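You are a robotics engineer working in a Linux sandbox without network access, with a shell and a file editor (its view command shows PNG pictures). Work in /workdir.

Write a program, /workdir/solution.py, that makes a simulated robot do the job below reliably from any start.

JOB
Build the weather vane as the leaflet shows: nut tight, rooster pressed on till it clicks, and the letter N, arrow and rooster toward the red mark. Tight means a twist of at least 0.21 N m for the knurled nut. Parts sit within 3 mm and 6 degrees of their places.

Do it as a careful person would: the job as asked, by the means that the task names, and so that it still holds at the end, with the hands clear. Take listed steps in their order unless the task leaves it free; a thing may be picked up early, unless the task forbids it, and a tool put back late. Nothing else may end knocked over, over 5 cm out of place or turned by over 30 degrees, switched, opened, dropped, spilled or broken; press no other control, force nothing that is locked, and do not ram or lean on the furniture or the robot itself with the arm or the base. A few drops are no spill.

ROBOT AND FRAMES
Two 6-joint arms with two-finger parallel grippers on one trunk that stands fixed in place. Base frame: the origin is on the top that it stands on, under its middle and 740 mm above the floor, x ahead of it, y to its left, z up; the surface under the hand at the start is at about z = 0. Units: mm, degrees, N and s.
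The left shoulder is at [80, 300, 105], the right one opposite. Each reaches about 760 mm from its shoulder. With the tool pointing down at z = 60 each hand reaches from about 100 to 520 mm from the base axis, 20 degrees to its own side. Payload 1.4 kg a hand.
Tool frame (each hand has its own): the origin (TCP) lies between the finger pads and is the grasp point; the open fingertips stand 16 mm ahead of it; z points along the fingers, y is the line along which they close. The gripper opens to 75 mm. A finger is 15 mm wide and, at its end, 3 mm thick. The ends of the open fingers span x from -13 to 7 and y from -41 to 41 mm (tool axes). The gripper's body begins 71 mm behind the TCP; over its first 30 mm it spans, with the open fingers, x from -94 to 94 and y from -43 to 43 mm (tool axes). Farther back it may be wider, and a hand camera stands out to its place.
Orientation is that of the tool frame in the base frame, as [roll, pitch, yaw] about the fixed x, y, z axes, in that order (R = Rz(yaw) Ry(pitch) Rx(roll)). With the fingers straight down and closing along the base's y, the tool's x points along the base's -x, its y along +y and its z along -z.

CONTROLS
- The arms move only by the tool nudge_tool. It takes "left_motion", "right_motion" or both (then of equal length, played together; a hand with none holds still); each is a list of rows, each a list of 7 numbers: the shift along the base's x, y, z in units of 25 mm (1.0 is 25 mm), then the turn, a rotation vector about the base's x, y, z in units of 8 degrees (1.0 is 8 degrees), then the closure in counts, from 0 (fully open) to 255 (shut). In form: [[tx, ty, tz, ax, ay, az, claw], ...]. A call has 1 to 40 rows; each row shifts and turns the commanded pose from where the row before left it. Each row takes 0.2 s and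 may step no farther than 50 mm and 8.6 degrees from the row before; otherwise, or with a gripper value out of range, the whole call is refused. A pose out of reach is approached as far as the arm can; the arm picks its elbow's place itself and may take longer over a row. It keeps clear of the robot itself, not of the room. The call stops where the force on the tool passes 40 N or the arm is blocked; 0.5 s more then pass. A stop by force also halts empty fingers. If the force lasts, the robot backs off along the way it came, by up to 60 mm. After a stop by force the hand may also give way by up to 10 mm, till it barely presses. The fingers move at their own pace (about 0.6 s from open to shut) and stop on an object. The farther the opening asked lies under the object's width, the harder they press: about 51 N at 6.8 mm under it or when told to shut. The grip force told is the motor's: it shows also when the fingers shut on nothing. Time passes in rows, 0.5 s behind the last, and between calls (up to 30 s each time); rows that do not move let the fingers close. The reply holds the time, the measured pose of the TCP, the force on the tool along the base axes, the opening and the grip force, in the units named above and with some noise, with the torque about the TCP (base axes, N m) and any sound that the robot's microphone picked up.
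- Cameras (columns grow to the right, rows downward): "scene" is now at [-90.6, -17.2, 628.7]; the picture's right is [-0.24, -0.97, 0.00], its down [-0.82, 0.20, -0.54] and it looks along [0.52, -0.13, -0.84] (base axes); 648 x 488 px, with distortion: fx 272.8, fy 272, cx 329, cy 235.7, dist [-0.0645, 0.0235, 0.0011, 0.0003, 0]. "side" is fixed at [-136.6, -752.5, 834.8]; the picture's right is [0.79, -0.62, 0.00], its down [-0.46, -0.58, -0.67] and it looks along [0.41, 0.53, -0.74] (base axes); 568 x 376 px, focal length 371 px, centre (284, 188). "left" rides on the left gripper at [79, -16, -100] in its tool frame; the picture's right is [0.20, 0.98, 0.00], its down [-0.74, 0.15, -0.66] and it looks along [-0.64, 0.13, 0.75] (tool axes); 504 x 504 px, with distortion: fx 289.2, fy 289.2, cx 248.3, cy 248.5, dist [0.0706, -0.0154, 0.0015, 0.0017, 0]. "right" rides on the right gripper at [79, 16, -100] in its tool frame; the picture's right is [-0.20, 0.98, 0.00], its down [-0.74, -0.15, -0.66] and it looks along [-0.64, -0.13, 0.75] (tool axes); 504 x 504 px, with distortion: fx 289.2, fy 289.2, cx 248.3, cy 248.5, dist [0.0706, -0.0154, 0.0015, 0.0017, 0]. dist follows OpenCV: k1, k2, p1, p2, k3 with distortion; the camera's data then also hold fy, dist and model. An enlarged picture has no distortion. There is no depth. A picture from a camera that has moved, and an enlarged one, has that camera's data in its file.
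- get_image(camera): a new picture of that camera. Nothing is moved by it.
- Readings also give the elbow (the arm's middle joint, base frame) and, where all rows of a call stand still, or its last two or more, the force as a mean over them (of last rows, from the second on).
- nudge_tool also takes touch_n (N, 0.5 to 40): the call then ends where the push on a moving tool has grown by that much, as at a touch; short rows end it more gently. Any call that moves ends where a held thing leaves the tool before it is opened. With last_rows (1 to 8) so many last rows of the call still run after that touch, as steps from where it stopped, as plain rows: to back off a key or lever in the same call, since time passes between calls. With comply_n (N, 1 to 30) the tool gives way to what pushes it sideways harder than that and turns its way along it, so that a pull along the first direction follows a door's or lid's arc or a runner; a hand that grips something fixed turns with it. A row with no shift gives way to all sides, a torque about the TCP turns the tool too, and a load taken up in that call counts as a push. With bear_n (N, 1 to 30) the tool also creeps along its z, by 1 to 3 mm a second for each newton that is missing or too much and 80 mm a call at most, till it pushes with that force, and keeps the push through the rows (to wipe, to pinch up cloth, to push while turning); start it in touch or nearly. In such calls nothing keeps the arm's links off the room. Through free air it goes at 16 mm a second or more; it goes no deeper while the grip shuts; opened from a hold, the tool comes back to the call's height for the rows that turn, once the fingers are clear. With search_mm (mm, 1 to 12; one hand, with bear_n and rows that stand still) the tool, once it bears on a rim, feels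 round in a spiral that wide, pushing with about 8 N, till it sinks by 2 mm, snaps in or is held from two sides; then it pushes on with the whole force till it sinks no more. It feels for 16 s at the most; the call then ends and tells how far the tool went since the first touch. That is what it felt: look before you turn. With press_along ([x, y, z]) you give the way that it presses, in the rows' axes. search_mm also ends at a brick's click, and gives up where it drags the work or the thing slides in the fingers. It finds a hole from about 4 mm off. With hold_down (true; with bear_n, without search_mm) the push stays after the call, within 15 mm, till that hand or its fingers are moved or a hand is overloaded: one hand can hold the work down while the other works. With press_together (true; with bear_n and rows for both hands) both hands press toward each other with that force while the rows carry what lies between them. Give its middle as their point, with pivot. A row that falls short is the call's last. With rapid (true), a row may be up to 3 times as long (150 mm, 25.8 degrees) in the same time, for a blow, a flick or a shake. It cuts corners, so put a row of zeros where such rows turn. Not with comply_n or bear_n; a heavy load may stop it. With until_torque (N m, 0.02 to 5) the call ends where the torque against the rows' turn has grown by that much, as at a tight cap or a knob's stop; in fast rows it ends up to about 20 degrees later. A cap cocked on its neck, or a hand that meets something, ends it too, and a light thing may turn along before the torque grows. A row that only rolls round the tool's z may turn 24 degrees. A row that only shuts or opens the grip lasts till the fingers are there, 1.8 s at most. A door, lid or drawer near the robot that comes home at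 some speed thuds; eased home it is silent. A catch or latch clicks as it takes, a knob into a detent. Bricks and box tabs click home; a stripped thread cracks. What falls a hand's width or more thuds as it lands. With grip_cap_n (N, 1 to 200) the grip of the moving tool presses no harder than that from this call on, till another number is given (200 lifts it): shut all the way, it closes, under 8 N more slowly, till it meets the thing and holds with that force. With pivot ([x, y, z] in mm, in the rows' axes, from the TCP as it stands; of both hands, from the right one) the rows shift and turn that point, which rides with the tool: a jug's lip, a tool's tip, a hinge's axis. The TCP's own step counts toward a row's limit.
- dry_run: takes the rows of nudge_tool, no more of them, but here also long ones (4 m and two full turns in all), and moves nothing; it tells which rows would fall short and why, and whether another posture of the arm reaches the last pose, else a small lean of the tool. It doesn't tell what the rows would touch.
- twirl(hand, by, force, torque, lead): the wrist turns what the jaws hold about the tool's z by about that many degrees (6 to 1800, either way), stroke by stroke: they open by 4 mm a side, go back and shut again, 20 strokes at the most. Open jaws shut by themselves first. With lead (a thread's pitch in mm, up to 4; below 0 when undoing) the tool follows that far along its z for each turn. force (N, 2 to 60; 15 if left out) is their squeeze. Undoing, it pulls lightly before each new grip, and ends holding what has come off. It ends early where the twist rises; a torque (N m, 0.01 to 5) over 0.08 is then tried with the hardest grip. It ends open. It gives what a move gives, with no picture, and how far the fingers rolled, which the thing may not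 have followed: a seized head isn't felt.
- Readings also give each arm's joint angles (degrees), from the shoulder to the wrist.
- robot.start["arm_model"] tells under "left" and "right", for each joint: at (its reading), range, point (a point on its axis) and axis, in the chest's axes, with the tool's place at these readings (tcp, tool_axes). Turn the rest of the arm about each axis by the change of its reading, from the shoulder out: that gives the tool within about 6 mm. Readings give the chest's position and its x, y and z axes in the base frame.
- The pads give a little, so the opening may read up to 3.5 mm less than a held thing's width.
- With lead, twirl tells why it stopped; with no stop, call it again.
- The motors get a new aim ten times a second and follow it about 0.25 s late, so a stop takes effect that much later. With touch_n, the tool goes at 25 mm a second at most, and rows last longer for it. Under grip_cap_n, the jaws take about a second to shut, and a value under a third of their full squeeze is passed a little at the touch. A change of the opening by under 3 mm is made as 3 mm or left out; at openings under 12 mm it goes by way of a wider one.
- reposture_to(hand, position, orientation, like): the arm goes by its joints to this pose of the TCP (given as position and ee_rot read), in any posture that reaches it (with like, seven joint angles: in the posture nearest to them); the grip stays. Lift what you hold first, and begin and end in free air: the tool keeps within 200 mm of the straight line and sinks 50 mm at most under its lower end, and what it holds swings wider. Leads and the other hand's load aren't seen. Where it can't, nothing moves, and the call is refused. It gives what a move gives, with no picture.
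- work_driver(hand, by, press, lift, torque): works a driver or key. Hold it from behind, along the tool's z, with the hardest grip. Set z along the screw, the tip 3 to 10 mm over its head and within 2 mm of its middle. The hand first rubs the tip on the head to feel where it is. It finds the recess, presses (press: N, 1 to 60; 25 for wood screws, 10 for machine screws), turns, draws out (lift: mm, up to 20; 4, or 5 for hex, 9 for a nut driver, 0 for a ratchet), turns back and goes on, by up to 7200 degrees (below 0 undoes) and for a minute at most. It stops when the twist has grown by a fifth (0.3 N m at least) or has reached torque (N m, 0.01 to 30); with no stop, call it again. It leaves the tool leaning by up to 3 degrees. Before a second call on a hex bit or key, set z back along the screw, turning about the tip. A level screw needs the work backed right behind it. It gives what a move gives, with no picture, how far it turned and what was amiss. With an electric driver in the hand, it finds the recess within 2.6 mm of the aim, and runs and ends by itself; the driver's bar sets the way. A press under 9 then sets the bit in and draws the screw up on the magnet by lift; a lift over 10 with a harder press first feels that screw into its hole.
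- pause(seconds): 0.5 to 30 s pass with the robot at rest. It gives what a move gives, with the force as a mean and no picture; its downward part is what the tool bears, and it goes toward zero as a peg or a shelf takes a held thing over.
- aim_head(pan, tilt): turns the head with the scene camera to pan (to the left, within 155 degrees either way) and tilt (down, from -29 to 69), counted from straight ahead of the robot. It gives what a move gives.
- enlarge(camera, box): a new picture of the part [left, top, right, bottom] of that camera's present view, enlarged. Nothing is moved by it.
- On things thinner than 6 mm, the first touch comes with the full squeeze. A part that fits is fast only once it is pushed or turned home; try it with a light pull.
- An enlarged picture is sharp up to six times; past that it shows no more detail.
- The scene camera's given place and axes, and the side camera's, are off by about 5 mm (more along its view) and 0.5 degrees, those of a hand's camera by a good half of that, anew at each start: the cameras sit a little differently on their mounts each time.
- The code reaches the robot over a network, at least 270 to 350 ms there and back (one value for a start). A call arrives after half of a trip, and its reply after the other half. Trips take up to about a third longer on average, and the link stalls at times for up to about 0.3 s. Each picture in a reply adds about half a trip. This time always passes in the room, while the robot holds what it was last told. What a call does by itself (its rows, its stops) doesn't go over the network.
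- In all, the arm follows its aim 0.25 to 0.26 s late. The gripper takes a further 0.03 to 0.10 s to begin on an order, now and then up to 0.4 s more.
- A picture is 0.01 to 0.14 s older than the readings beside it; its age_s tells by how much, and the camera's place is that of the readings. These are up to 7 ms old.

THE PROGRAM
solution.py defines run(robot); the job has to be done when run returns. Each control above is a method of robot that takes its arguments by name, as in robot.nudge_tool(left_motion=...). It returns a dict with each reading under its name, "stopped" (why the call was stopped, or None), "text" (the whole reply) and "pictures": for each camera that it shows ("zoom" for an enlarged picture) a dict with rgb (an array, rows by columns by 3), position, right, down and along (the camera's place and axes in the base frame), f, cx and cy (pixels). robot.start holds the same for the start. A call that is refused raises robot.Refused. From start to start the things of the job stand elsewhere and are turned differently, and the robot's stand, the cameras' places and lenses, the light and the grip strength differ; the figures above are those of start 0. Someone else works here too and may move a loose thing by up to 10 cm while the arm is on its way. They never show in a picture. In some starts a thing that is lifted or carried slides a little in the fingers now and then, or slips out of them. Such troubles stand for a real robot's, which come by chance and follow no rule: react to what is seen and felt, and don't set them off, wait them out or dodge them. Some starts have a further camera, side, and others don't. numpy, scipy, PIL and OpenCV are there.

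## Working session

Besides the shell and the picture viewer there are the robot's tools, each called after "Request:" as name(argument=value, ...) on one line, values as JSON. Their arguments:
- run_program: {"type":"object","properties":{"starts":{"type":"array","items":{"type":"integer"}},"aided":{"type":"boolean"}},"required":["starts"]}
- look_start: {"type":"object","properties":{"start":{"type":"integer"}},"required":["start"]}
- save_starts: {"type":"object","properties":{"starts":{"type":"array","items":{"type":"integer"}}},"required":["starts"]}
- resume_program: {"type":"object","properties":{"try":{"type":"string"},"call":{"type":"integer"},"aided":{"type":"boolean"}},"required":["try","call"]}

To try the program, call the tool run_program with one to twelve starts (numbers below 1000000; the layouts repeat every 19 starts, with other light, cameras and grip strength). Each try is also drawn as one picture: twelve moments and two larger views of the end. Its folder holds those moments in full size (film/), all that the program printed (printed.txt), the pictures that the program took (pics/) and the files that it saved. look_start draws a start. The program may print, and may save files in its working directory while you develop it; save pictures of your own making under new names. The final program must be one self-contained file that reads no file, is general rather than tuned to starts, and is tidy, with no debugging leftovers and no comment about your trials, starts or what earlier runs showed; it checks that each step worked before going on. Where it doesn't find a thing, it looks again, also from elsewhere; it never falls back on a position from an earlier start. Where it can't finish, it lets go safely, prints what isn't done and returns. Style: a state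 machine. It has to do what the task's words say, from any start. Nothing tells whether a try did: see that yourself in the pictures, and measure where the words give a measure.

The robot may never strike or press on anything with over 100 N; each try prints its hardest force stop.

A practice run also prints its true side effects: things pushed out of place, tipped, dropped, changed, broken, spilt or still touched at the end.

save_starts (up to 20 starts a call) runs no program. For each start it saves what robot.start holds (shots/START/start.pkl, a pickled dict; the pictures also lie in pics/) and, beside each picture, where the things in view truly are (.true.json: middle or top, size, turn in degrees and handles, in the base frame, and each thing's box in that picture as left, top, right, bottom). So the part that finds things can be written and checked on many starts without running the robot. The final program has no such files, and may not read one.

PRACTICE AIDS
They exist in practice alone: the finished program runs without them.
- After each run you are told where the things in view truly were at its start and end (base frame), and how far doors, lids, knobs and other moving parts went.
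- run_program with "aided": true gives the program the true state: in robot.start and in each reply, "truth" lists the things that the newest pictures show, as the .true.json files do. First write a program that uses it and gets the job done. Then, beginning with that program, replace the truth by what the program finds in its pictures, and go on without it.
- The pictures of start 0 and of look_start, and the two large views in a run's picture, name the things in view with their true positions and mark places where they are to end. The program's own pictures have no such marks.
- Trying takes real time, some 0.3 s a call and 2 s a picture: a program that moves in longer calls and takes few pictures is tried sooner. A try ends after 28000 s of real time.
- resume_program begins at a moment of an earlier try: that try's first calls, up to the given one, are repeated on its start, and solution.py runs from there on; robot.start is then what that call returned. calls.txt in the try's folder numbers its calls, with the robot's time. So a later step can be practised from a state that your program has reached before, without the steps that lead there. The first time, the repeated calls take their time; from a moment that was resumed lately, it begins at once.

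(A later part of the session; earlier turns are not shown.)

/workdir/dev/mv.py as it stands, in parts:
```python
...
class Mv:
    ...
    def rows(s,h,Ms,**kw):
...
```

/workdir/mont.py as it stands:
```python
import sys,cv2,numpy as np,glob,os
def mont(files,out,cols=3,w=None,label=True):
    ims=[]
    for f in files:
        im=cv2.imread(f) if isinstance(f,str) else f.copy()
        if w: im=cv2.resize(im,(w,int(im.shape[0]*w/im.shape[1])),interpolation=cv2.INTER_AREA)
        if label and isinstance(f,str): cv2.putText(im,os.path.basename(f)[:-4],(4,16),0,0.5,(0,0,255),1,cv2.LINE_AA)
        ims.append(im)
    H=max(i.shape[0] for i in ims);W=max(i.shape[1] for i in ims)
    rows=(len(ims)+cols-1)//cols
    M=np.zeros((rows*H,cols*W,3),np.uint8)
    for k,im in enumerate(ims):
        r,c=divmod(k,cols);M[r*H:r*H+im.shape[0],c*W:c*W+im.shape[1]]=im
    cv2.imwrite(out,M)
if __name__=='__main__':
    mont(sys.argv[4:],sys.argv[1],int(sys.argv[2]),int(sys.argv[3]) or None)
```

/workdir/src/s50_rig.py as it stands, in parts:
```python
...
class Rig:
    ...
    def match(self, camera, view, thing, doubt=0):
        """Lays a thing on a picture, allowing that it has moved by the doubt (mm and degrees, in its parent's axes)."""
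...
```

```bash
cd /workdir && sed -n 130,440p src/s55_grips.py
```

```text
# ---------------------------------------------------------------- choosing arm, hold and way

class Berth:
    """Where a part can be put: a seat on a host (None is the table), met at the entry height, with its turns' costs.

    A part that is not to stand upright there has a rest. At a berth that is aloft, the other hand takes it over.
    """

    def __init__(self, host, seat, entry, turns, final=False, rest=np.eye(4), aloft=False):
        self.host, self.seat, self.entry, self.turns = host, seat, entry, turns
        self.final, self.rest, self.aloft = final, rest, aloft

    def pose(self):
        return self.host.pose() @ self.seat if self.host else self.seat

    def place(self, turn=0):
        """The pose of a part that has been put here."""
        return self.pose() @ spin(turn) @ self.rest

    def threaded(self):
        return self.host is not None and self.host.name == "mast"

    def mouth(self):
        """The height over the seat at which the host ends."""
        return self.entry if self.threaded() else 0

    def shortfall(self, hold):
        return hold.shortfall(self.seat[2, 3]) if self.threaded() else 0

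    def deep_enough(self, hold):
        """The height over the seat from which a part that is let go finds the rest of its way."""
        if self.threaded():
            return max(self.shortfall(hold) + 8, min(self.entry - 24, 45) * SHAPES[hold.name].round)
        return 0.5 * self.entry

    def receive(self, thing, turn):
        """The thing has been put here; a turn that makes no difference to it is left out."""
        seat = self.seat if self.host and turn in PARTS[thing.name].same else self.seat @ spin(turn)
        thing.put(self.host, seat @ self.rest, (0.5, 0.5, 0.7, 1.2, 1.2, 2.5) if self.host else ON_TABLE, self.entry)


class End:
    """One end of a carry for one arm: for each hold, the ways (lists of tool poses) by which that end can be served."""

    def __init__(self, arm, space, holds, turns, ways, costs, spare=None, least=3.5):
        self.space, self.holds, self.turns, self.spare, self.least, self.known = space, holds, list(turns), spare, least, {}
        self.joints, room = backward(arm.hand, ways), arm.room(ways).min(-1)
        twisted = np.square(self.joints[..., 4:] / 100).sum(-1).max(-1)
        self.costs = np.where(room > least, costs + 2 * np.maximum(1 - room / 18, 0) ** 2 + 0.5 * twisted, np.inf)
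        self.bounds = self.costs.min(1)

    def best(self, k):
        """The least cost for a hold, now with clearance, and the turn that has it."""
        if k not in self.known:
            hold, best = self.holds[k], (np.inf, None)
            for n in np.argsort(self.costs[k]):
                if self.costs[k, n] < best[0] - 0.05 and self.costs[k, n] + hold.tightness < best[0] - 0.05:
                    gap = hold.opening if self.spare is None else min(hold.width + self.spare, 75)
                    clear = self.space.clearance(self.joints[k, n], gap, 4).min()
                    cost = self.costs[k, n] + hold.tightness + 2 * max(1 - clear / 20, 0) ** 2
                    if clear > self.least and cost < best[0]:
                        best = cost, self.turns[n]
            self.known[k] = best
        return self.known[k]

    def varied(self, count=None):
        """The best among so many first holds as (cost, hold, turn), without those that are much like a better one."""
        kept = []
        for cost, k in sorted((self.best(k)[0] + hold.cost, k) for k, hold in enumerate(self.holds[:count])):
            if cost < np.inf and all(norm(difference(self.holds[k].tool, other.tool)) > 14 for _, other, _ in kept):
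                kept.append((cost, self.holds[k], self.best(k)[1]))
        return kept


def approach(grips):
    return [grips @ STANDOFF, grips @ shift(z=-22), grips]


def pick_end(arm, space, part, holds, where, entry, costs):
    """The turns of this end are sides: a frame in which the part looks the same, and a skew."""
    sides = list(itertools.product(part.symmetries, (0, *part.skews) if entry > 0 else [0]))
    frames = np.array([where @ symmetry @ spin(skew) for symmetry, skew in sides])
    grips = frames @ np.array([hold.tool for hold in holds])[:, None]
    ways = np.stack([*approach(grips), shift(z=entry + 10) @ grips], 2)
    return End(arm, space, holds, sides, ways, np.add(costs, [abs(skew) / 6 for _, skew in sides]))


def place_end(arm, space, holds, berth, least=3.5):
    goals = about(berth.pose(), berth.turns, berth.rest @ np.array([hold.tool for hold in holds])[:, None])
    shortfalls = np.array([[berth.shortfall(hold)] for hold in holds])
    low, high = goals.copy(), shift(z=berth.entry + 10) @ goals
    low[..., 2, 3] += shortfalls
    ways = np.stack([high, (low + high) / 2, low, low @ shift(z=-35)], 2)
    unfit = np.array([[np.inf if berth.final and not hold.firm else 0] for hold in holds])
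    return End(arm, space, holds, berth.turns, ways, shortfalls / 25 + unfit + list(berth.turns.values()), 12, least)


class Leg:
    """One carry: which arm takes the part, with which hold, from which side, to which berth and at which turn there."""

    def __init__(self, cost=np.inf, arm=None, hold=None, side=None, berth=None, turn=0):
        self.cost, self.arm, self.hold, self.side, self.berth, self.turn = cost, arm, hold, side, berth, turn


def price(leg):
    return leg.cost


def best_leg(picks, places, berth, limit=np.inf):
    """The cheapest carry between two ends, each given for both arms; its cost is infinite if none is under the limit."""
    best = Leg()
    options = [(pick.bounds[k] + places[arm].bounds[k] + hold.cost, arm.hand, k, arm, hold)
               for arm, pick in picks.items() for k, hold in enumerate(pick.holds)]
    for bound, _, k, arm, hold in sorted(options):
        if bound >= min(best.cost, limit):
            break
        first, side = picks[arm].best(k)
        if first + places[arm].bounds[k] + hold.cost < min(best.cost, limit):
            second, turn = places[arm].best(k)
            if first + second + hold.cost < min(best.cost, limit):
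                best = Leg(first + second + hold.cost, arm, hold, side, berth, turn)
    return best


def table_places(rig, thing, rest):
    """Clear places for a part with this rest on the table, the best first."""
    solids, points = rig.solids(thing) + STAND, carry(rest, thing.shape.hull(15))
    same = PARTS[thing.name].same if lean(rest) < 1 else (0,)
    found = []
    for spot, turn in itertools.product(grid(range(220, 580, 50), range(-500, 501, 50), 0), range(0, 360 // len(same), 30)):
        seat = pose(rz(turn), spot)
        if (clear := min(solid.distance(carry(seat, points)).min() for solid in solids)) > 25:
            cost = norm(spot - rig.things["base"].pose()[:3, 3] / 2 - (150, 0, 0)) / 8 - min(clear, 70)
            found.append((cost, Berth(None, seat, 0, dict.fromkeys(same, 0), rest=rest)))
    return [berth for _, berth in sorted(found, key=lambda entry: entry[0])[:80]]


def resting_places(rig, part):
    """Berths at which a part can be stood up, to be taken again in another way."""
    holder = rig.things["holder"]
    if part.name in LETTER_OUTLINES:
        return [Berth(holder, SLOTS["mast"] @ spin(turn), 13, {0: 0}) for turn in ANY_TURN]
    if part.name in SLOTS:
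        return [Berth(holder, SLOTS[part.name], part.entry, {turn: 0}) for turn in (0, 180)]
    return table_places(rig, rig.things[part.name], np.eye(4))


def lying_places(rig, part):
    for rest in part.rests:
        if abs(lean(rest) - 90) < 5:
            yield from table_places(rig, rig.things[part.name], rest)


@functools.lru_cache
def meeting_poses(hand):
    """Poses at which a hand may hold a part out to the other hand."""
    options = grid((190, 260, 330, 400), (-110, -40, 30), (150, 220, 290), (20, 50, 80, 110), (15, 40, 65), (0, -45, 45, -90, 90))
    return np.array([tool_pose((x, y * SIDE[hand], z), yaw * SIDE[hand], tilt) @ spin(roll)
                     for x, y, z, yaw, tilt, roll in options])


def meeting(giver, taker, given, taken, solids):
    """The cost and the part's pose of the best place where the two hands can hold it like this at the same time."""
    tools = meeting_poses(giver.hand)
    places = tools @ inverse(given.tool)
    grips = np.stack(approach(places @ taken.tool), 1)
    room = np.minimum(giver.room(tools), taker.room(grips).min(1))
    costs = np.where(room > 8, 2 * np.maximum(1 - room / 35, 0) ** 2 + 0.3 * (1 - places[:, 2, 2]), np.inf)
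    load = as_balls(carry(inverse(given.tool), SHAPES[given.name].hull(10)), 3)
    space = Space(giver.hand, given.opening, solids, load=load, floor=LOW_THINGS)
    for k in np.argsort(costs)[:min(np.isfinite(costs).sum(), 120)]:
        joints = backward(giver.hand, np.array(approach(tools[k])))
        if space.clearance(joints).min() > 25:
            other = Space(taker.hand, taken.opening, solids, joints[2:], other_gap=given.width)
            if other.clearance(backward(taker.hand, grips[k])).min() > 9:
                return costs[k], places[k]
    return np.inf, None


def hands_apart(given, taken):
    """The distance between two hands that hold the same part, the second one with its fingers open."""
    first, second = (place_balls(hold.tool[:3, 3], hold.tool[:3, :3], hand_balls("right", gap))
                     for hold, gap in ((given, given.width), (taken, taken.opening)))
    return gaps(first, second).min()


def best_hand_over(rig, picks, places, solids, limit=np.inf):
    """The cheapest carry to a place in the air from which the other hand brings the part to the second end."""
    best = Leg()
    for giver, pick in picks.items():
        taker, usual = rig.other(giver), len(PARTS[pick.holds[0].name].holds)
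        pairs = [(first + second + HAND_OVER, given, side, taken) for (first, given, side), (second, taken, _)
                 in itertools.product(pick.varied(), places[taker].varied(usual)) if hands_apart(given, taken) > 13]
        for cost, given, side, taken in sorted(pairs, key=lambda pair: pair[0])[:40]:
            more, where = meeting(giver, taker, given, taken, solids) if cost + 0.5 < limit else (np.inf, None)
            if cost + more < limit:
                berth = Berth(None, shift(*where[:3, 3] - HOVER * UP), 0, {0: 0}, rest=pose(where[:3, :3]), aloft=True)
                best, limit = Leg(cost + more, giver, given, side, berth), cost + more
    return best


class Way:
    """Plans how a part gets from where it is to a berth; holds like those of the shunned legs are avoided."""

    def __init__(self, rig, part, shunned):
        self.rig, self.part, self.shunned, thing = rig, part, shunned, rig.things[part.name]
        fallen = thing.parent is None and (lean(thing.pose()) > 10 or part.name in SLOTS)
        self.holds = part.holds + part.awkward if fallen else part.holds
        if isinstance(giver := thing.parent, Arm):
            taker = rig.other(giver)
            beside = Space(taker.hand, 75, self.solids(), [giver.true_joints()], other_gap=giver.gap)
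            self.source = self.picks(self.holds, thing.pose(), -10, {taker: beside})
        else:
            self.source = self.picks(self.holds, thing.pose(), thing.entry, self.spaces())

    def solids(self):
        return self.rig.solids(self.rig.things[self.part.name])

    def spaces(self):
        return {arm: Space(arm.hand, 75, self.solids()) for arm in self.rig.arms.values()}

    def picks(self, holds, where, entry, spaces):
        def dislike(arm, hold):
            return 2 * sum(leg.arm is arm and norm(difference(leg.hold.tool, hold.tool)) < 14 for leg in self.shunned)

        return {arm: pick_end(arm, space, self.part, holds, where, entry, [[dislike(arm, hold)] for hold in holds])
                for arm, space in spaces.items()}

    def places(self, berth):
        return {arm: place_end(arm, space, self.holds, berth) for arm, space in self.spaces().items()}

    def first_leg(self, goal, limit=np.inf):
        """A carry straight to the goal or, where that is much easier, to a rest or the other hand; it costs the whole way."""
        target = self.places(goal)
        best, least = best_leg(self.source, target, goal, limit), min(end.bounds.min() for end in target.values())
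        if least == np.inf:
            return best
        for berth in resting_places(self.rig, self.part):
            if (spare := min(best.cost - 0.1, limit) - DETOUR) < least + 0.5:
                break
            if (first := best_leg(self.source, self.places(berth), berth, spare - least)).arm:
                onward = self.picks(self.part.holds, berth.place(), berth.entry, self.spaces())
                first.cost += DETOUR + best_leg(onward, target, goal, spare - first.cost).cost
                best = min(best, first, key=price)
        if min(best.cost, limit) > least + HAND_OVER + 1.5:
            best = min(best, best_hand_over(self.rig, self.source, target, self.solids(), min(best.cost, limit)), key=price)
        return best

    def legs(self, goal):
        """The first leg to the goal; then those by which the part is at least stood up, or laid in the open."""
        yield self.first_leg(goal)
        if not any(end.varied() for end in self.source.values()):
            return
        berths = resting_places(self.rig, self.part)
        yield from (best_leg(self.source, self.places(berth), berth) for berth in berths)
        for berth in berths[:12:3] + berths[1:2]:
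            yield best_hand_over(self.rig, self.source, self.places(berth), self.solids())
        yield from (best_leg(self.source, self.places(berth), berth) for berth in lying_places(self.rig, self.part))

    def next_leg(self, goal):
        return next((leg for leg in self.legs(goal) if leg.arm), None)


def openness(solids, spots):
    """How wide a cone over each of these spots is free for a hand; 1 is open ground."""
    rises = np.array([25, 55, 100, 140])
    return np.min([solid.distance(spots[:, None] + rises[:, None] * UP) / rises for solid in solids], (0, 2)).clip(max=1)


def shoves(rig, thing):
    """Pushes that take a part toward open ground, drawn at random: cost, the tool's first pose, its gap, and the shift."""
    points, solids = carry(thing.pose(), thing.shape.hull(3)), rig.solids(thing) + STAND
    middle, lengths = np.r_[points.mean(0)[:2], 0], np.arange(0, 121, 10)
    for frame in (pose(rz(bearing), middle) for bearing in range(0, 360, 10)):
        shifts, local = lengths[:, None] * frame[:3, 0], carry(inverse(frame), points)
        clear = np.min([solid.distance(points + shifts[:, None] + 2 * UP) for solid in solids], (0, 2))
        spots = middle + shifts + points[:, 2].min() * UP
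        gains = openness(solids, spots) + lengths / 1500 - shoulder_distance(spots).clip(450) / 500
        useful = np.flatnonzero(np.cumprod(clear > min(clear[0] - 1, 0)) * (gains > gains[0] + 0.04))
        lane = local[np.abs(local[:, 1]) < 9]
        rear = lane[lane[:, 0] < lane[:, 0].min() + 8].min(0) * (1, 0, 1)
        for k in rig.random.choice(useful, 500) if len(useful) else ():
            yaw, sway = rig.random.uniform(0, 360), rig.random.normal(size=3) * (18, 18, 0)
            tool, gap = pose(from_rotvec(sway)) @ tool_pose((0, 0, 0), yaw), 16 if abs(wrap(yaw, 180)) < 25 else 0
            tips = carry(tool, grid((-8, 5.5), (-gap / 2 - 3, gap / 2 + 3), 15.5))
            at = rear + (-6, 0, rig.random.uniform(1.5, 3.5)) - (tips[:, 0].max(), tips[:, 1].mean(), tips[:, 2].min())
            yield norm(sway) / 300 - gap / 100 + gains[0] - gains[k], frame @ shift(*at) @ tool, gap, shifts[k]


def plan_shove(rig, thing):
    """A leg that puts the fingertips behind a part, and the shift by which they push it, if there is any."""
    spaces = {arm: Space(arm.hand, 75, rig.solids(thing)) for arm in rig.arms.values()}
    for (_, tool, gap, push), arm in itertools.product(sorted(shoves(rig, thing), key=lambda shove: shove[0]), spaces):
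        way = np.array(approach(tool) + [shift(*push * share) @ tool for share in (0.25, 0.5, 0.75, 1)])
        if arm.room(way).min() > 5 and spaces[arm].clearance(backward(arm.hand, way), gap, 4).min() > 4:
            hold = Hold(thing.name, inverse(thing.pose()) @ tool, gap, 0, 0, False)
            if hold.tightness < np.inf:
                return Leg(0, arm, hold, (np.eye(4), 0)), push


def plan_placing(rig, leg, berths):
    """The leg once more, for the hold as it has turned out, to the first of the berths that is in reach, if any is."""
    arm, hold = leg.arm, copy.copy(leg.hold)
    hold.tool = inverse(arm.load.relative())
    space = Space(arm.hand, 75, rig.solids(arm.load))
    for berth in berths:
        cost, turn = place_end(arm, space, [hold], berth, -1).best(0)
        if turn is not None:
            return Leg(cost, arm, hold, None, berth, turn)
```

```bash
cd /workdir && d=runs/052_start179/ov; python3 mont.py v/a.png 3 504 $d/0703.jpg $d/0707.jpg $d/0712.jpg $d/0716.jpg $d/0722.jpg $d/0729.jpg
```

```text
(no output)
```

View /workdir/v/a.png

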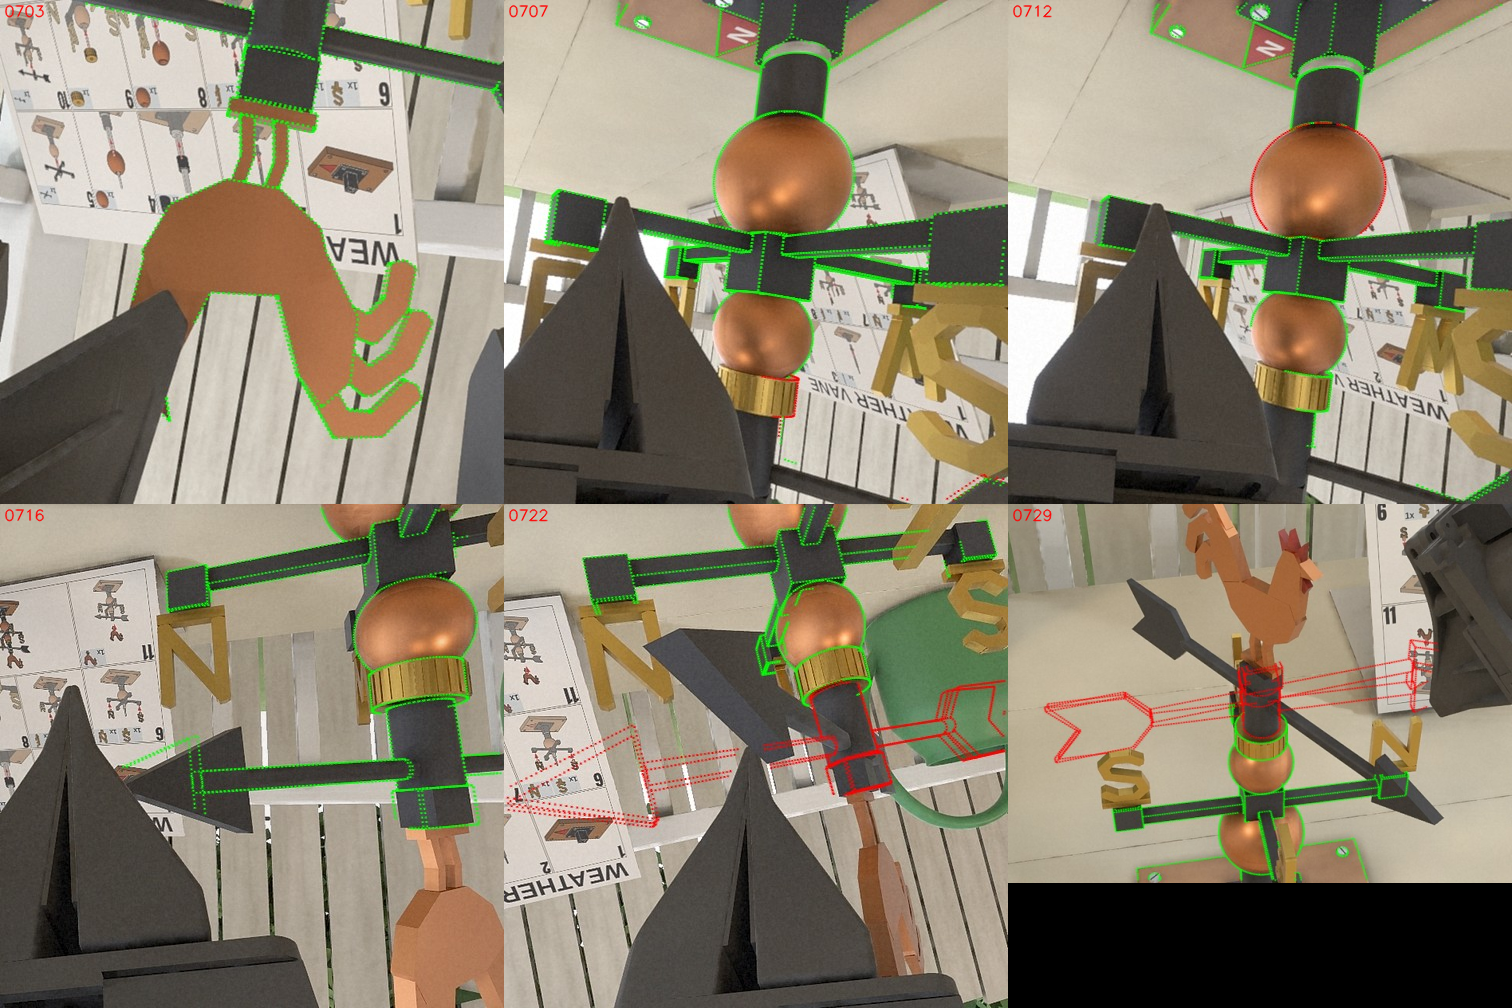

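```bash
cd /workdir && cat > /tmp/st.py <<'EOF'
import glob,re,collections
C=collections.Counter();rows=[]
for f in glob.glob('/workdir/runs/04[78]_*/log.txt')+glob.glob('/workdir/runs/05[012]_*/log.txt'):
    prev=None
    for l in open(f):
        m=re.match(r' @(\d+) (.+?) found ([\d.]+) n(\d+) off\[(.*?)\]',l)
        if not m: prev=None;continue
        cur=(m[1],m[2],float(m[3]),int(m[4]),m[5])
        if prev and prev[:2]==cur[:2] and prev[3]:
            gain=cur[2]*min(cur[3]/prev[3]/.85,1)-prev[2]
            if gain>max(.08,16/prev[3]) and cur[2]>=.55 and cur[3]>=25:
                C[min(cur[3]//20*20,200)]+=1
                if cur[3]<100: rows.append((cur[3],f.split('/')[-2],cur[0],cur[1],prev[2],cur[2],cur[4]))
        prev=cur
print(sorted(C.items()))
for r in sorted(rows): print(*r)
EOF
python3 /tmp/st.py | cut -c1-130 | head -70; sed -n 51,76p runs/052_start164/log.txt | grep "@" | cut -c1-130
```

```text
[(20, 3), (40, 1), (60, 5), (80, 31), (100, 23), (120, 43), (140, 81), (160, 42), (180, 21), (200, 267)]
32 052_start179 707 arrow 0.13 0.93  4.4 -0.3 7.7 -4.2 21.6 -4. 
38 048_start134 456 mast 0.2 0.8 -0.2 -2.1 -0.2 -0.3 -0. 1. 
38 048_start134 483 mast 0.42 0.84  0. -2.2 0.2 -0.2 -0. 1.1
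43 052_start175 419 mast 0.18 0.84  1. -0. 0.2 -0.1 -0.9 2.8
60 050_start148 136 sleeve 0.51 0.8 -0.4 -4. -3.7 0.7 -0.2 0.7
73 050_start155 376 nut 0.28 0.93  -2.5 0.1 0.4 3.9 1.9 -17.3
75 048_start144 153 base 0.23 0.64  1.5 -1.5 3.3 1.1 3.5 2.9
77 052_start164 162 sleeve 0.56 0.92  5.9 0.7 0.5 -1.7 -0.4 1.2
79 052_start175 399 nut 0.47 0.9 -0.6 0.5 -0.5 2.2 2. -6.1
80 050_start155 384 mast 0.22 0.8  0.8 -0.1 -0.6 -0.3 -0.3 1.9
81 052_start175 393 mast 0.46 0.84  0.3 1.4 -3.4 -0.9 -0.6 2.1
82 050_start155 373 mast 0.3 0.85  0.5 -0.2 -1.3 -0.5 -0.4 2.1
83 051_start169 645 mast 0.56 0.75 -0.5 -1.9 1.5 -0.1 -0. -0.1
84 050_start155 406 mast 0.26 0.8  0.7 0.9 -2. -0.4 -0.2 1.7
84 052_start175 396 mast 0.49 0.88  0.7 0.7 -2.4 -0.6 -0.6 2.1
84 052_start175 403 mast 0.51 0.88  0.6 0.9 -1.8 -0.5 -0.7 1.9
84 052_start175 407 mast 0.5 0.89  0.7 1.2 -2.3 -0.5 -0.6 1.8
84 052_start176 438 mast 0.65 0.86  0.5 -1. 0.4 -0. -0. 0.3
85 047_start130 529 mast 0.63 0.83 -0.4 -1.4 0.9 -0.1 0. -0. 
85 047_start136 364 mast 0.32 0.73  0.2 -3.2 -1.3 -0.8 -0.3 2.2
85 050_start150 688 small ball 0.31 0.86  5.2 -1.9 2.4 -0. -0. -0. 
85 050_start155 367 mast 0.41 0.72 -1.7 -2.2 -3.8 -0.6 -0.1 -1. 
85 052_start175 411 mast 0.47 0.84  0.7 1. -2.2 -0.5 -0.6 1.7
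87 047_start126 246 mast 0.32 0.65  4.5 5.3 -13. -2. 0.3 0.1
87 048_start134 420 mast 0.23 0.78  0.6 -2.1 1.2 -0.5 -0.5 -2.1
87 051_start166 133 mast 0.54 0.74 -0.7 -3.3 6.5 0.8 0.5 1.7
88 052_start174 138 mast 0.51 0.81 -0.8 1.8 -2.6 -0.3 -0.7 2.9
89 048_start134 449 mast 0.2 0.67  -0.6 2.2 -10.1 -0.8 -0.2 -1.3
89 050_start149 207 mast 0.49 0.69 -0.4 3.1 -2.4 -0.6 -2.3 -0.3
90 051_start167 196 mast 0.54 0.77 -4.2 0.9 -3.9 -0.7 -0.3 0.5
90 051_start167 225 mast 0.44 0.75 -0.4 2.5 -9.7 -1.9 -0.6 1.1
90 051_start171 144 mast 0.65 0.87 -0.1 -2.9 1.8 1. -0.6 0.1
91 050_start155 391 nut 0.08 0.96 -0.9 1.1 -0.3 0.4 0.6 -7.8
91 052_start175 158 mast 0.69 0.95 -0.6 0.1 1.2 2. -1.9 0.7
92 050_start148 113 sleeve 0.62 1.0  0.5 -0.1 -4.5 -0.3 2. 0. 
94 050_start148 177 mast 0.58 0.79 -2.8 -4.1 0.6 1. 1.1 0.3
94 051_start163 516 nut 0.43 0.84 -0.3 3.7 2. -5.5 -2.6 2. 
95 051_start167 213 mast 0.39 0.6 -8.7 9.5 3.2 -0.8 -3. -4.1
98 050_start148 137 sleeve 0.22 0.88 -1. 5.8 -0.2 -0.7 -1.7 0.3
99 048_start142 104 sleeve 0.31 0.78  6.6 -1.4 1.1 -1.2 -0.3 0.5
 @74 other found 0.91 n240 off[ 0. -0. -0. -0.1 -0.5 -0.1] sd[0.2 0.6 0.9 0.4 0.3 0.3] cpu0.1
 @75 base found 0.63 n483 off[-14.7 5. -18.4 5.2 1.5 -0.5] sd[8.9 5.4 7.7 1.1 1.7 2. ] cpu0.2
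 @77 base found 0.65 n913 off[-23.2 13.6 -11.3 3.4 0.3 -3.2] sd[8.7 5.5 8.3 1.3 1.6 2.2] cpu0.2
 @79 base found 0.56 n458 off[-11.7 3.1 -9.7 4.9 1. -0.1] sd[9.2 5.4 7.7 1.1 1.8 1.8] cpu0.2
 @81 base found 0.69 n849 off[ 0.1 8.6 -19.2 2.8 3.1 3.2] sd[9.3 6.3 7.5 1.4 1.8 1.7] cpu0.4
 @83 base found 0.67 n479 off[-1.1 1.1 -6.5 1.1 0.4 -0.5] sd[2.7 2.5 3.2 0.5 0.5 0.5] cpu0.2
 @86 other found 0.85 n240 off[ 4.7 -0.4 6.3 -0.3 0.8 0.5] sd[2.9 2.9 5. 0.5 0.5 0.5] cpu0.2
 @87 base found 0.73 n490 off[-2.8 5.6 -0. -0.6 -1.1 0.3] sd[18.9 20.1 12.4 3. 3. 2.8] cpu0.4
 @89 base found 0.79 n841 off[-1.3 -2.1 0.4 0.3 -0.4 -0.4] sd[3.1 2.5 2.8 0.6 0.5 0.5] cpu0.2
 @91 base found 0.57 n486 off[-1.8 0.4 -0.6 -0.4 -0.1 -0.1] sd[1.9 2.2 2.6 0.4 0.4 0.5] cpu0.2
 @93 base found 0.61 n913 off[-0.7 0.7 -1.6 0.5 -0.4 -0.1] sd[2.5 2.2 2.5 0.6 0.4 0.5] cpu0.2
 @95 base found 0.69 n492 off[ 0.5 0.1 -0. 0.1 0.1 -0.2] sd[1.5 1.5 1.8 0.3 0.3 0.3] cpu0.2
```

```bash
cd /workdir && ls src && wc -l src/*.py && cat src/s58_search.py
```

```text
s00_head.py
s10_geom.py
s20_shape.py
s25_parts.py
s30_vision.py
s32_detect.py
s35_belief.py
s40_plan.py
s50_rig.py
s55_grips.py
s58_search.py
s59_hunt.py
s60_skills.py
s65_turn.py
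s70_job.py
    18 src/s00_head.py
   168 src/s10_geom.py
   239 src/s20_shape.py
   128 src/s25_parts.py
   236 src/s30_vision.py
   131 src/s32_detect.py
   226 src/s35_belief.py
   151 src/s40_plan.py
   210 src/s50_rig.py
   440 src/s55_grips.py
   167 src/s58_search.py
   171 src/s59_hunt.py
   246 src/s60_skills.py
   223 src/s65_turn.py
   289 src/s70_job.py
  3043 total
# ---------------------------------------------------------------- looking at things and finding them

IN_SLOT = (0.6, 0.6, 0.5, 1.5, 1.5, 2)
TIPPY = {"arrow": np.array([0, 0, 1, 3, 3, 0])}  # on the table it may rest on its hub alone or sink onto its head
REACH = 680  # from a shoulder
TALL = ("can", "leaflet")  # they seldom show whole, so the best of several pictures counts
OBSTACLES = (*TALL, "stand")
FOLDED, RAISED = (-25, 92, 70, 0, 0), (20, 45, 70, 0, 0)


def park(rig, arm, swing=40, posture=FOLDED):
    """Takes the arm up high at its own side."""
    options = np.array([(-SIDE[arm.hand] * (swing + more), *posture) for more in (0, 15, -15, 30, -30)], float)
    joints = options[np.argmax(np.minimum(rig.space(arm).clearance(options), 38))]
    if np.abs(arm.true_joints() - joints).max() > 8:
        rig.travel(arm, forward(arm.hand, joints), None if arm.load else 75)


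def look(rig, camera, doubts, around=None, margin=8, least=ENOUGH):
    """One enlarged picture of some things, each with its doubt; returns those that were seen, the last with the least score."""
    view = rig.picture(camera, np.vstack([thing.points() for thing in doubts]) if around is None else around, margin)
    last = list(doubts)[-1]
    return [thing for thing, doubt in doubts.items()
            if rig.observe(camera, view, thing, doubt, least if thing is last else ENOUGH)]


def facing(camera, point, yaw, tilt, distance, roll=0):
    """The tool pose at which the hand's camera has a point in good view."""
    where = tool_pose((0, 0, 0), yaw, tilt) @ spin(roll)
    return shift(*point - carry(where @ camera.seat(), unit((0, -0.3, 1)) * distance)) @ where


def bearing_of(vector):
    return np.arctan2(vector[1], vector[0]) / DEG


def go_to_see(rig, arm, points, options, costs, postures=()):
    """Takes a free hand's camera to the cheapest of the options (for facing) that shows the points, if any does."""
    camera = rig.cameras[arm.hand]
    poses = np.array([facing(camera, points.mean(0), *option) for option in options])
    joints = backward(arm.hand, poses)
    space, faces = rig.space(arm, 75, postures), rig.faces(arm)
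    best, least = None, np.inf
    for k in np.argsort(costs, kind="stable"):
        if costs[k] < least and joint_room(arm.hand, joints[k]) > 7 and space.clearance(joints[k])[0] > 30:
            eye = inverse(poses[k] @ camera.seat())
            cost = costs[k] + 4 * hidden(carry(eye, points), carry(eye, faces), 25).mean()
            if cost < least:
                best, least = poses[k], cost
    if best is not None:
        rig.travel(arm, best, 75)
        return camera


def views_of(rig, arm, points, *wishes):
    """Takes a hand's camera to views near the wished ones (yaw from straight out, tilt, distance), one after the other."""
    changes = np.vstack([grid((0, -20, 20, -45, 45), (0, -12, 12, -25, 25, 40), (0, 50, 110, 180), 0),
                         grid((-60, -30, 0, 30, 60), (0, 15, 30), (-60, 0, 60), (-100, 100))])
    for wish in wishes:
        options = changes + (*wish, 0) + (bearing_of(points.mean(0) - SHOULDER[arm.hand]), 0, 0, 0)
        if camera := go_to_see(rig, arm, points, options, norm(changes / (20, 12, 50, 30))):
            yield camera


def close_views(rig, points, *wishes):
    """Views of the points, first by the hand that is better placed for it."""
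    for arm in sorted(rig.arms.values(), key=lambda arm: abs(norm(points.mean(0) - SHOULDER[arm.hand]) - 370)):
        park(rig, rig.other(arm))
        yield from views_of(rig, arm, points, *wishes)


def view_from_above(rig, points):
    return itertools.islice(close_views(rig, points, (0, 10, 330), (0, -25, 300)), 1)


def head_on(rig, point):
    rig.note(rig.robot.aim_head(pan=float(bearing_of(point - rig.cameras["scene"].pose()[:3, 3])), tilt=45))
    return rig.cameras["scene"]


def all_views(rig, things):
    """Cameras on the table: the head's, with the arms at several places so that nothing stays behind them, and the hands'."""
    for aside in (None, (40, FOLDED), (15, RAISED), (85, FOLDED)):
        for arm in rig.arms.values() if aside else ():
            park(rig, arm, *aside)
        for pan in (-15, -60, 35):
            rig.note(rig.robot.aim_head(pan=pan, tilt=58))
            yield rig.cameras["scene"]
        for thing in things if aside else ():
            if thing.lost and thing.hint:
                thing.hint = 0
                yield from view_from_above(rig, thing.points())
    for shoulder, bearing, reach in itertools.product(SHOULDER.values(), (-80, -40, 0, 40, 80), (420, 220)):
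        yield from view_from_above(rig, shoulder * (1, 1, 0) + rz(bearing)[:, 0] * reach + circle(60, 20))


def scan(rig, camera, things):
    """Searches one wide picture for things that stand on the table; each find is checked in an enlarged picture."""
    view, eye = rig.picture(camera), camera.pose()
    maps = colour_maps(view, eye, uncovered(view, eye, rig.faces()))
    for thing in things:
        more = [np.c_[carry(other.anchor, LOOKS[name][:, :3]), LOOKS[name][:, 3:]]
                for name, other in rig.things.items() if other.parent is thing and name in LOOKS]
        free = maps * uncovered(view, eye, rig.faces())
        for score, where in candidates(view, eye, free, PATTERNS[thing.name], np.inf if thing.name in TALL else REACH, more):
            if thing.name in OBSTACLES:
                if score > max(0.7, thing.hint):
                    thing.put(None, where, ON_TABLE)
                    thing.hint = score
                break
            if score > 0.55:
                before = thing.anchor
                thing.put(None, where, ON_TABLE + TIPPY.get(thing.name, 0))
                least = 0.63 if thing.name in PARTS else 0.42 if more and score > 0.75 else 0.5
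                if look(rig, camera, {thing: None}, margin=25, least=least):
                    rig.belief.loosen(thing.name, (3, 3, 0.3, 0.1, 0.1, 0.7))
                    rig.fence.admit(thing.pose()[:3, 3])
                    break
                thing.anchor, thing.lost = before, True
            thing.suspect(where, score)


def search(rig, things, first=()):
    """Looks for lost things, with the first cameras and then from ever more places.

    Obstacles may well be absent, and a part that does not soon show upright is left to the hunt.
    """
    for count, camera in enumerate(itertools.chain(first, all_views(rig, things))):
        scan(rig, camera, [thing for thing in things if thing.lost or thing.name in TALL and count < 6])
        missing = [thing.name for thing in things if
                   (count < 5 if thing.name in OBSTACLES else thing.lost and (count < 11 or thing.name not in PARTS))]
        if not missing:
            return
    raise Trouble("nowhere to be seen: " + ", ".join(missing))


def redness(view, eye, faces, base):
    """How red a picture is where the mark of a base with this pose would be, beside its white letter."""
    points = carry(eye @ base, grid((44, 46), (-14, -12, 12, 14), 14).tolist() + [(x, 0, 14) for x in (70, 72, 74)])
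    points = points[view.shows(view.project(points)) & ~hidden(points, faces)]
    if len(points) < 3:
        return np.nan
    red, green, blue = np.log(sample(view.rgb, view.project(points)[None])[0] + 8.0).T
    return np.median(red - 2 * green + blue)


def calibrate(rig):
    """Learns the arms' errors by looking at the base from several sides, and makes sure on which side its red mark is."""
    base, north = rig.things["base"], 0
    for arm in rig.arms.values():
        mounted, seen = False, 0
        park(rig, rig.other(arm))
        wishes = rig.random.normal([(0, 15, 260), (-55, 15, 230), (0, 45, 220), (55, 15, 230), (0, -10, 230)], (4, 2, 6))
        for camera in views_of(rig, arm, carry(base.pose(), circle(40, 20)), *wishes):
            mounted = mounted or rig.calibrate_camera(arm)
            view = rig.picture(camera, base.points(), 15 if seen else 50)
            if rig.observe(camera, view, base, least=0.5):
                seen += 1
                eye = inverse(camera.pose())
                here, there = (redness(view, eye, carry(eye, rig.faces()), base.pose() @ spin(turn)) for turn in (0, 180))
                north += np.nan_to_num(here - there)
        if seen < 2:
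            raise Trouble(f"the {arm.hand} hand's camera did not find the base")
    if north < 0:
        base.pass_to(None, spin(180))
```

```bash
cd /workdir && cat src/s70_job.py
```

```text
# ---------------------------------------------------------------- the job

DITHER = np.array([(0, 0), (0, 0), (1.5, 0), (-1.5, 0), (0, 1.5), (0, -1.5)])
MOST_TRIES = 14  # for one step of the leaflet; then the part is put away
MOST_REPAIRS = 5  # of steps that had been done


class Job:
    """The state machine: each state does one step, checks it, and returns the next state."""

    def __init__(self, robot):
        self.rig, self.todo = Rig(robot), list(PARTS.values())
        self.home = self.survey  # where to go on after a setback
        self.tries, self.shunned, self.hitches, self.repairs = 0, [], 0, 0
        self.leg = self.origin = self.cameras = self.spot = None
        for name, slot in SLOTS.items():
            self.rig.things[name].put(self.rig.things["holder"], slot, IN_SLOT, PARTS[name].entry)

    def run(self, state):
        while state:
            try:
                state = state()
            except (Trouble, self.rig.robot.Refused) as trouble:
                print(f"{state.__name__}: {trouble}")
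                self.tries += 1
                state = None if state in (self.give_up, self.finish) else self.recover

    @property
    def part(self):
        return self.todo[0]

    @property
    def thing(self):
        return self.rig.things[self.part.name]

    def goal(self):
        """The part's place; the arrow may go on at any heading."""
        part = self.part
        turns = {turn: abs(wrap(turn)) / 180 for turn in ANY_TURN} if part.name == "arrow" else dict.fromkeys(part.same, 0)
        return Berth(self.rig.things[part.host], part.seat, part.entry, turns, True)

    def way(self):
        return Way(self.rig, self.part, self.shunned)

    def seated(self, part):
        thing = self.rig.things[part.name]
        if thing.parent is not self.rig.things[part.host]:
            return False
        if part.name == "rooster":
            return self.rig.clicked
        off = inverse(part.seat) @ thing.relative()
        aside, above = 5 if part.host == "mast" else 3, 6 if part.name == "nut" else 3
        return norm(off[:2, 3]) < aside and off[2, 3] < above and lean(off) < 6

    def begin_step(self):
        self.tries, self.shunned, self.leg, self.home = 0, [], None, self.choose

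    def remember_place(self):
        """Notes where the part at hand is, in case it gets lost."""
        thing = self.thing
        self.spot = thing.pose()[:3, 3]
        self.origin = None if isinstance(thing.parent, Arm) else Berth(thing.parent, thing.relative(), thing.entry, {0: 0})

    def wake(self):
        for arm in self.rig.arms.values():
            yaw = bearing_of(arm.read[:3, 3] - SHOULDER[arm.hand])
            raised = tool_pose((*arm.read[:2, 3] - 20 * rz(yaw)[:2, 0], 270), yaw, 35)
            self.rig.glide(arm, shift(z=20) @ arm.pose(), raised)
        return self.survey

    def survey(self):
        rig = self.rig
        search(rig, [rig.things[name] for name in PATTERNS])
        calibrate(rig)
        for part in PARTS.values():
            if rig.things[part.name].lost:
                hunt(rig, part, rig.things["base"].pose()[:3, 3], [])
        self.begin_step()
        return self.choose

    def choose(self):
        """Decides what the part at hand needs next."""
        if self.tries > MOST_TRIES or self.repairs > MOST_REPAIRS:
            return self.give_up
        if not self.thing.known():
            return self.find
        if self.seated(self.part):
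            return {"nut": self.tighten, "rooster": self.point}.get(self.part.name, self.review)
        self.tries += 1
        arrow_on = self.rig.things["arrow"].parent is self.rig.things["mast"] and self.part.name != "arrow"
        return self.offer_arrow if arrow_on and not isinstance(self.thing.parent, Arm) else self.pick

    def find(self):
        """Looks for a lost part in the berths near where it was lost, and then all over the table."""
        rig, thing, holder = self.rig, self.thing, self.rig.things["holder"]
        leg = self.leg or Leg()
        cameras = [rig.cameras[leg.arm.hand]] if leg.arm else []
        berths = [(berth, turn) for berth, turn in ((leg.berth, leg.turn), (self.origin, 0))
                  if berth and berth.host and norm((berth.pose()[:3, 3] - self.spot)[:2]) < 30]
        if thing.parent is holder:
            holder.lost, holder.hint = True, 1
            search(rig, [holder], cameras)
        for berth, turn in berths:
            berth.receive(thing, turn)
            if confirm(rig, thing, []):
                return self.choose
        hunt(rig, self.part, self.spot, cameras)
        return self.choose

    def offer_arrow(self):
        """Turns the arrow to where the part can best be brought to its place."""
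        arrow, least, best = self.rig.things["arrow"], np.inf, 0
        anchor, way = arrow.anchor, self.way()
        for turn in sorted(range(-180, 180, 15), key=abs):
            arrow.anchor, effort = anchor @ spin(turn), (turn != 0) * 0.5 + abs(turn) / 200
            if (cost := way.first_leg(self.goal(), least - effort).cost + effort) < least:
                least, best = cost, turn
        arrow.anchor = anchor
        swing(self.rig, arrow, heading_on_base(self.rig, arrow) + best, 3.5)
        return self.pick

    def pick(self):
        rig, thing = self.rig, self.thing
        in_hand = isinstance(thing.parent, Arm)
        self.remember_place()
        if not (leg := self.way().next_leg(self.goal())):
            if thing.parent is None:
                return self.shove
            thing.lost = not in_hand
            raise Trouble(f"no hand can bring the {thing.name} to its place")
        self.leg = leg
        if not in_hand:
            park(rig, rig.other(leg.arm))
        reach_for(rig, thing, self.leg)
        take(rig, thing, self.leg)
        self.hitches = 0
        return self.carry

    def shove(self):
        """Pushes a part that no hand can take toward open ground, and looks for it there."""
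        rig = self.rig
        if not (plan := plan_shove(rig, self.thing)):
            self.thing.forget()
            raise Trouble(f"no hand can get at the {self.part.name}")
        self.leg, push = plan
        arm = self.leg.arm
        park(rig, rig.other(arm))
        reach_for(rig, self.thing, self.leg)
        self.spot = self.thing.points().mean(0) + push
        self.thing.forget()
        rig.glide(arm, shift(*push) @ arm.pose(), mm=5, touch_n=20)
        rig.glide(arm, arm.pose() @ STANDOFF, mm=10)
        return self.choose

    def carry(self):
        """Takes the part over its berth or, where this hold does not serve for that, over a resting place."""
        rig, arm = self.rig, self.leg.arm
        wanted = [self.leg.berth] if self.hitches < 2 and self.tries <= MOST_TRIES else []
        berths = itertools.chain(wanted, resting_places(rig, self.part), lying_places(rig, self.part))
        if self.hitches > 4 or not look_at_load(rig, arm) or not self.hitches and at_fingertips(self.leg):
            return self.put_down
        if not (leg := plan_placing(rig, self.leg, berths)):
            return self.put_down
        self.leg = leg
        park(rig, rig.other(arm))
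        rig.travel(arm, goal_of(self.leg, self.leg.berth.entry + HOVER))
        if self.leg.berth.aloft:
            return self.choose
        self.cameras = watch(rig, self.leg) if self.leg.berth.host else [rig.cameras[arm.hand]]
        return self.insert if self.leg.berth.host else self.set_down

    def put_down(self):
        """A part that hangs askew, or that this hold takes nowhere, is put down where it is, to be taken anew."""
        self.shunned.append(self.leg)
        self.spot = self.thing.pose()[:3, 3]
        put_down(self.rig, self.leg.arm)
        return self.choose

    def set_down(self):
        look_at_load(self.rig, self.leg.arm)
        self.rig.settle(self.leg.arm, goal_of(self.leg, 6))
        lower(self.rig, self.leg)
        return self.release

    def insert(self):
        """Lines the part up and lowers it until it is seen to have gone in."""
        rig, leg, berth = self.rig, self.leg, self.leg.berth
        clicks = berth.host.name == "arrow"
        rig.clicked &= not clicks
        for aside in near_side(leg) + DITHER:
            line_up(rig, leg, self.cameras, berth.entry + 4, aside)
            lower(rig, leg, aside)
            inspect(rig, leg, self.cameras)
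            if clicks and rig.clicked or norm(offset(leg)[:2]) < 5 and offset(leg)[2] < berth.deep_enough(leg.hold):
                return self.click if clicks else self.release
            rig.relax(leg.arm)
            lift_clear(rig, leg.arm, berth, 7)
        raise Trouble(f"the {self.part.name} does not go in")

    def click(self):
        press(self.rig, self.leg.arm)
        if not self.rig.clicked:
            raise Trouble("the rooster did not click")
        return self.release

    def release(self):
        self.spot, self.home = self.thing.pose()[:3, 3], self.check
        let_go(self.rig, self.leg)
        return self.check

    def check(self):
        self.home = self.choose
        if not confirm(self.rig, self.thing, self.cameras):
            self.thing.forget()
            raise Trouble(f"the {self.thing.name} is not where it was put")
        return self.choose

    def tighten(self):
        tighten(self.rig)
        return self.review

    def point(self):
        """Turns the arrow and the cross to the red mark, and makes sure that they stay there when the hands have left."""
        rig, arrow, cross = self.rig, self.thing.parent, self.rig.things["cross"]
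        self.thing.put(arrow, self.part.seat, np.full(6, 0.4), self.part.entry)
        swing(rig, arrow, 0, 1.8)
        swing(rig, cross, 0, 1.2)
        self.finish()
        for thing, slack in ((arrow, 3.2), (cross, 1.5)):
            if not confirm(rig, thing, []) or abs(heading_on_base(rig, thing)) > slack:
                raise Trouble(f"the {thing.name} does not point to the red mark")
        return self.review

    def review(self):
        """After a thud, and at the end: a letter that no longer stands on the cross is put back before anything else."""
        rig = self.rig
        if rig.thudded or len(self.todo) == 1:
            self.finish()
            for letter in borne(rig, rig.things["cross"]):
                if not (there := confirm(rig, letter, [])) or not self.seated(PARTS[letter.name]):
                    self.todo.insert(0, PARTS[letter.name])
                    self.begin_step()
                    self.remember_place()
                    self.repairs += 1
                    if not there:
                        letter.forget()
                    raise Trouble(f"the {letter.name} has come off its seat")
            rig.thudded = False
        self.todo.pop(0)
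        self.begin_step()
        return self.choose if self.todo else self.finish

    def finish(self):
        for arm in self.rig.arms.values():
            park(self.rig, arm)

    def recover(self):
        """Gets the arms out of any push, and goes on with what they still hold."""
        if self.tries > MOST_TRIES + 4:
            return self.give_up
        for arm in self.rig.arms.values():
            if arm.load and not arm.holding():
                self.spot = arm.load.pose()[:3, 3]
                arm.load.forget()
                arm.load = None
            self.rig.relax(arm)
        if not self.leg:
            return self.home
        self.shunned.append(self.leg)
        self.hitches += 1
        if not self.leg.arm.load:
            return self.home
        if self.rig.clicked and self.part.name == "rooster":
            return self.release
        for berth in filter(None, (self.origin, self.leg.berth)):
            lift_clear(self.rig, self.leg.arm, berth)
        return self.carry

    def give_up(self):
        print("Not done:", ", ".join(part.name for part in self.todo))
        for arm in self.rig.arms.values():
            if arm.load:
                put_down(self.rig, arm)
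        return self.finish


def run(robot):
    job = Job(robot)
    job.run(job.wake)
```

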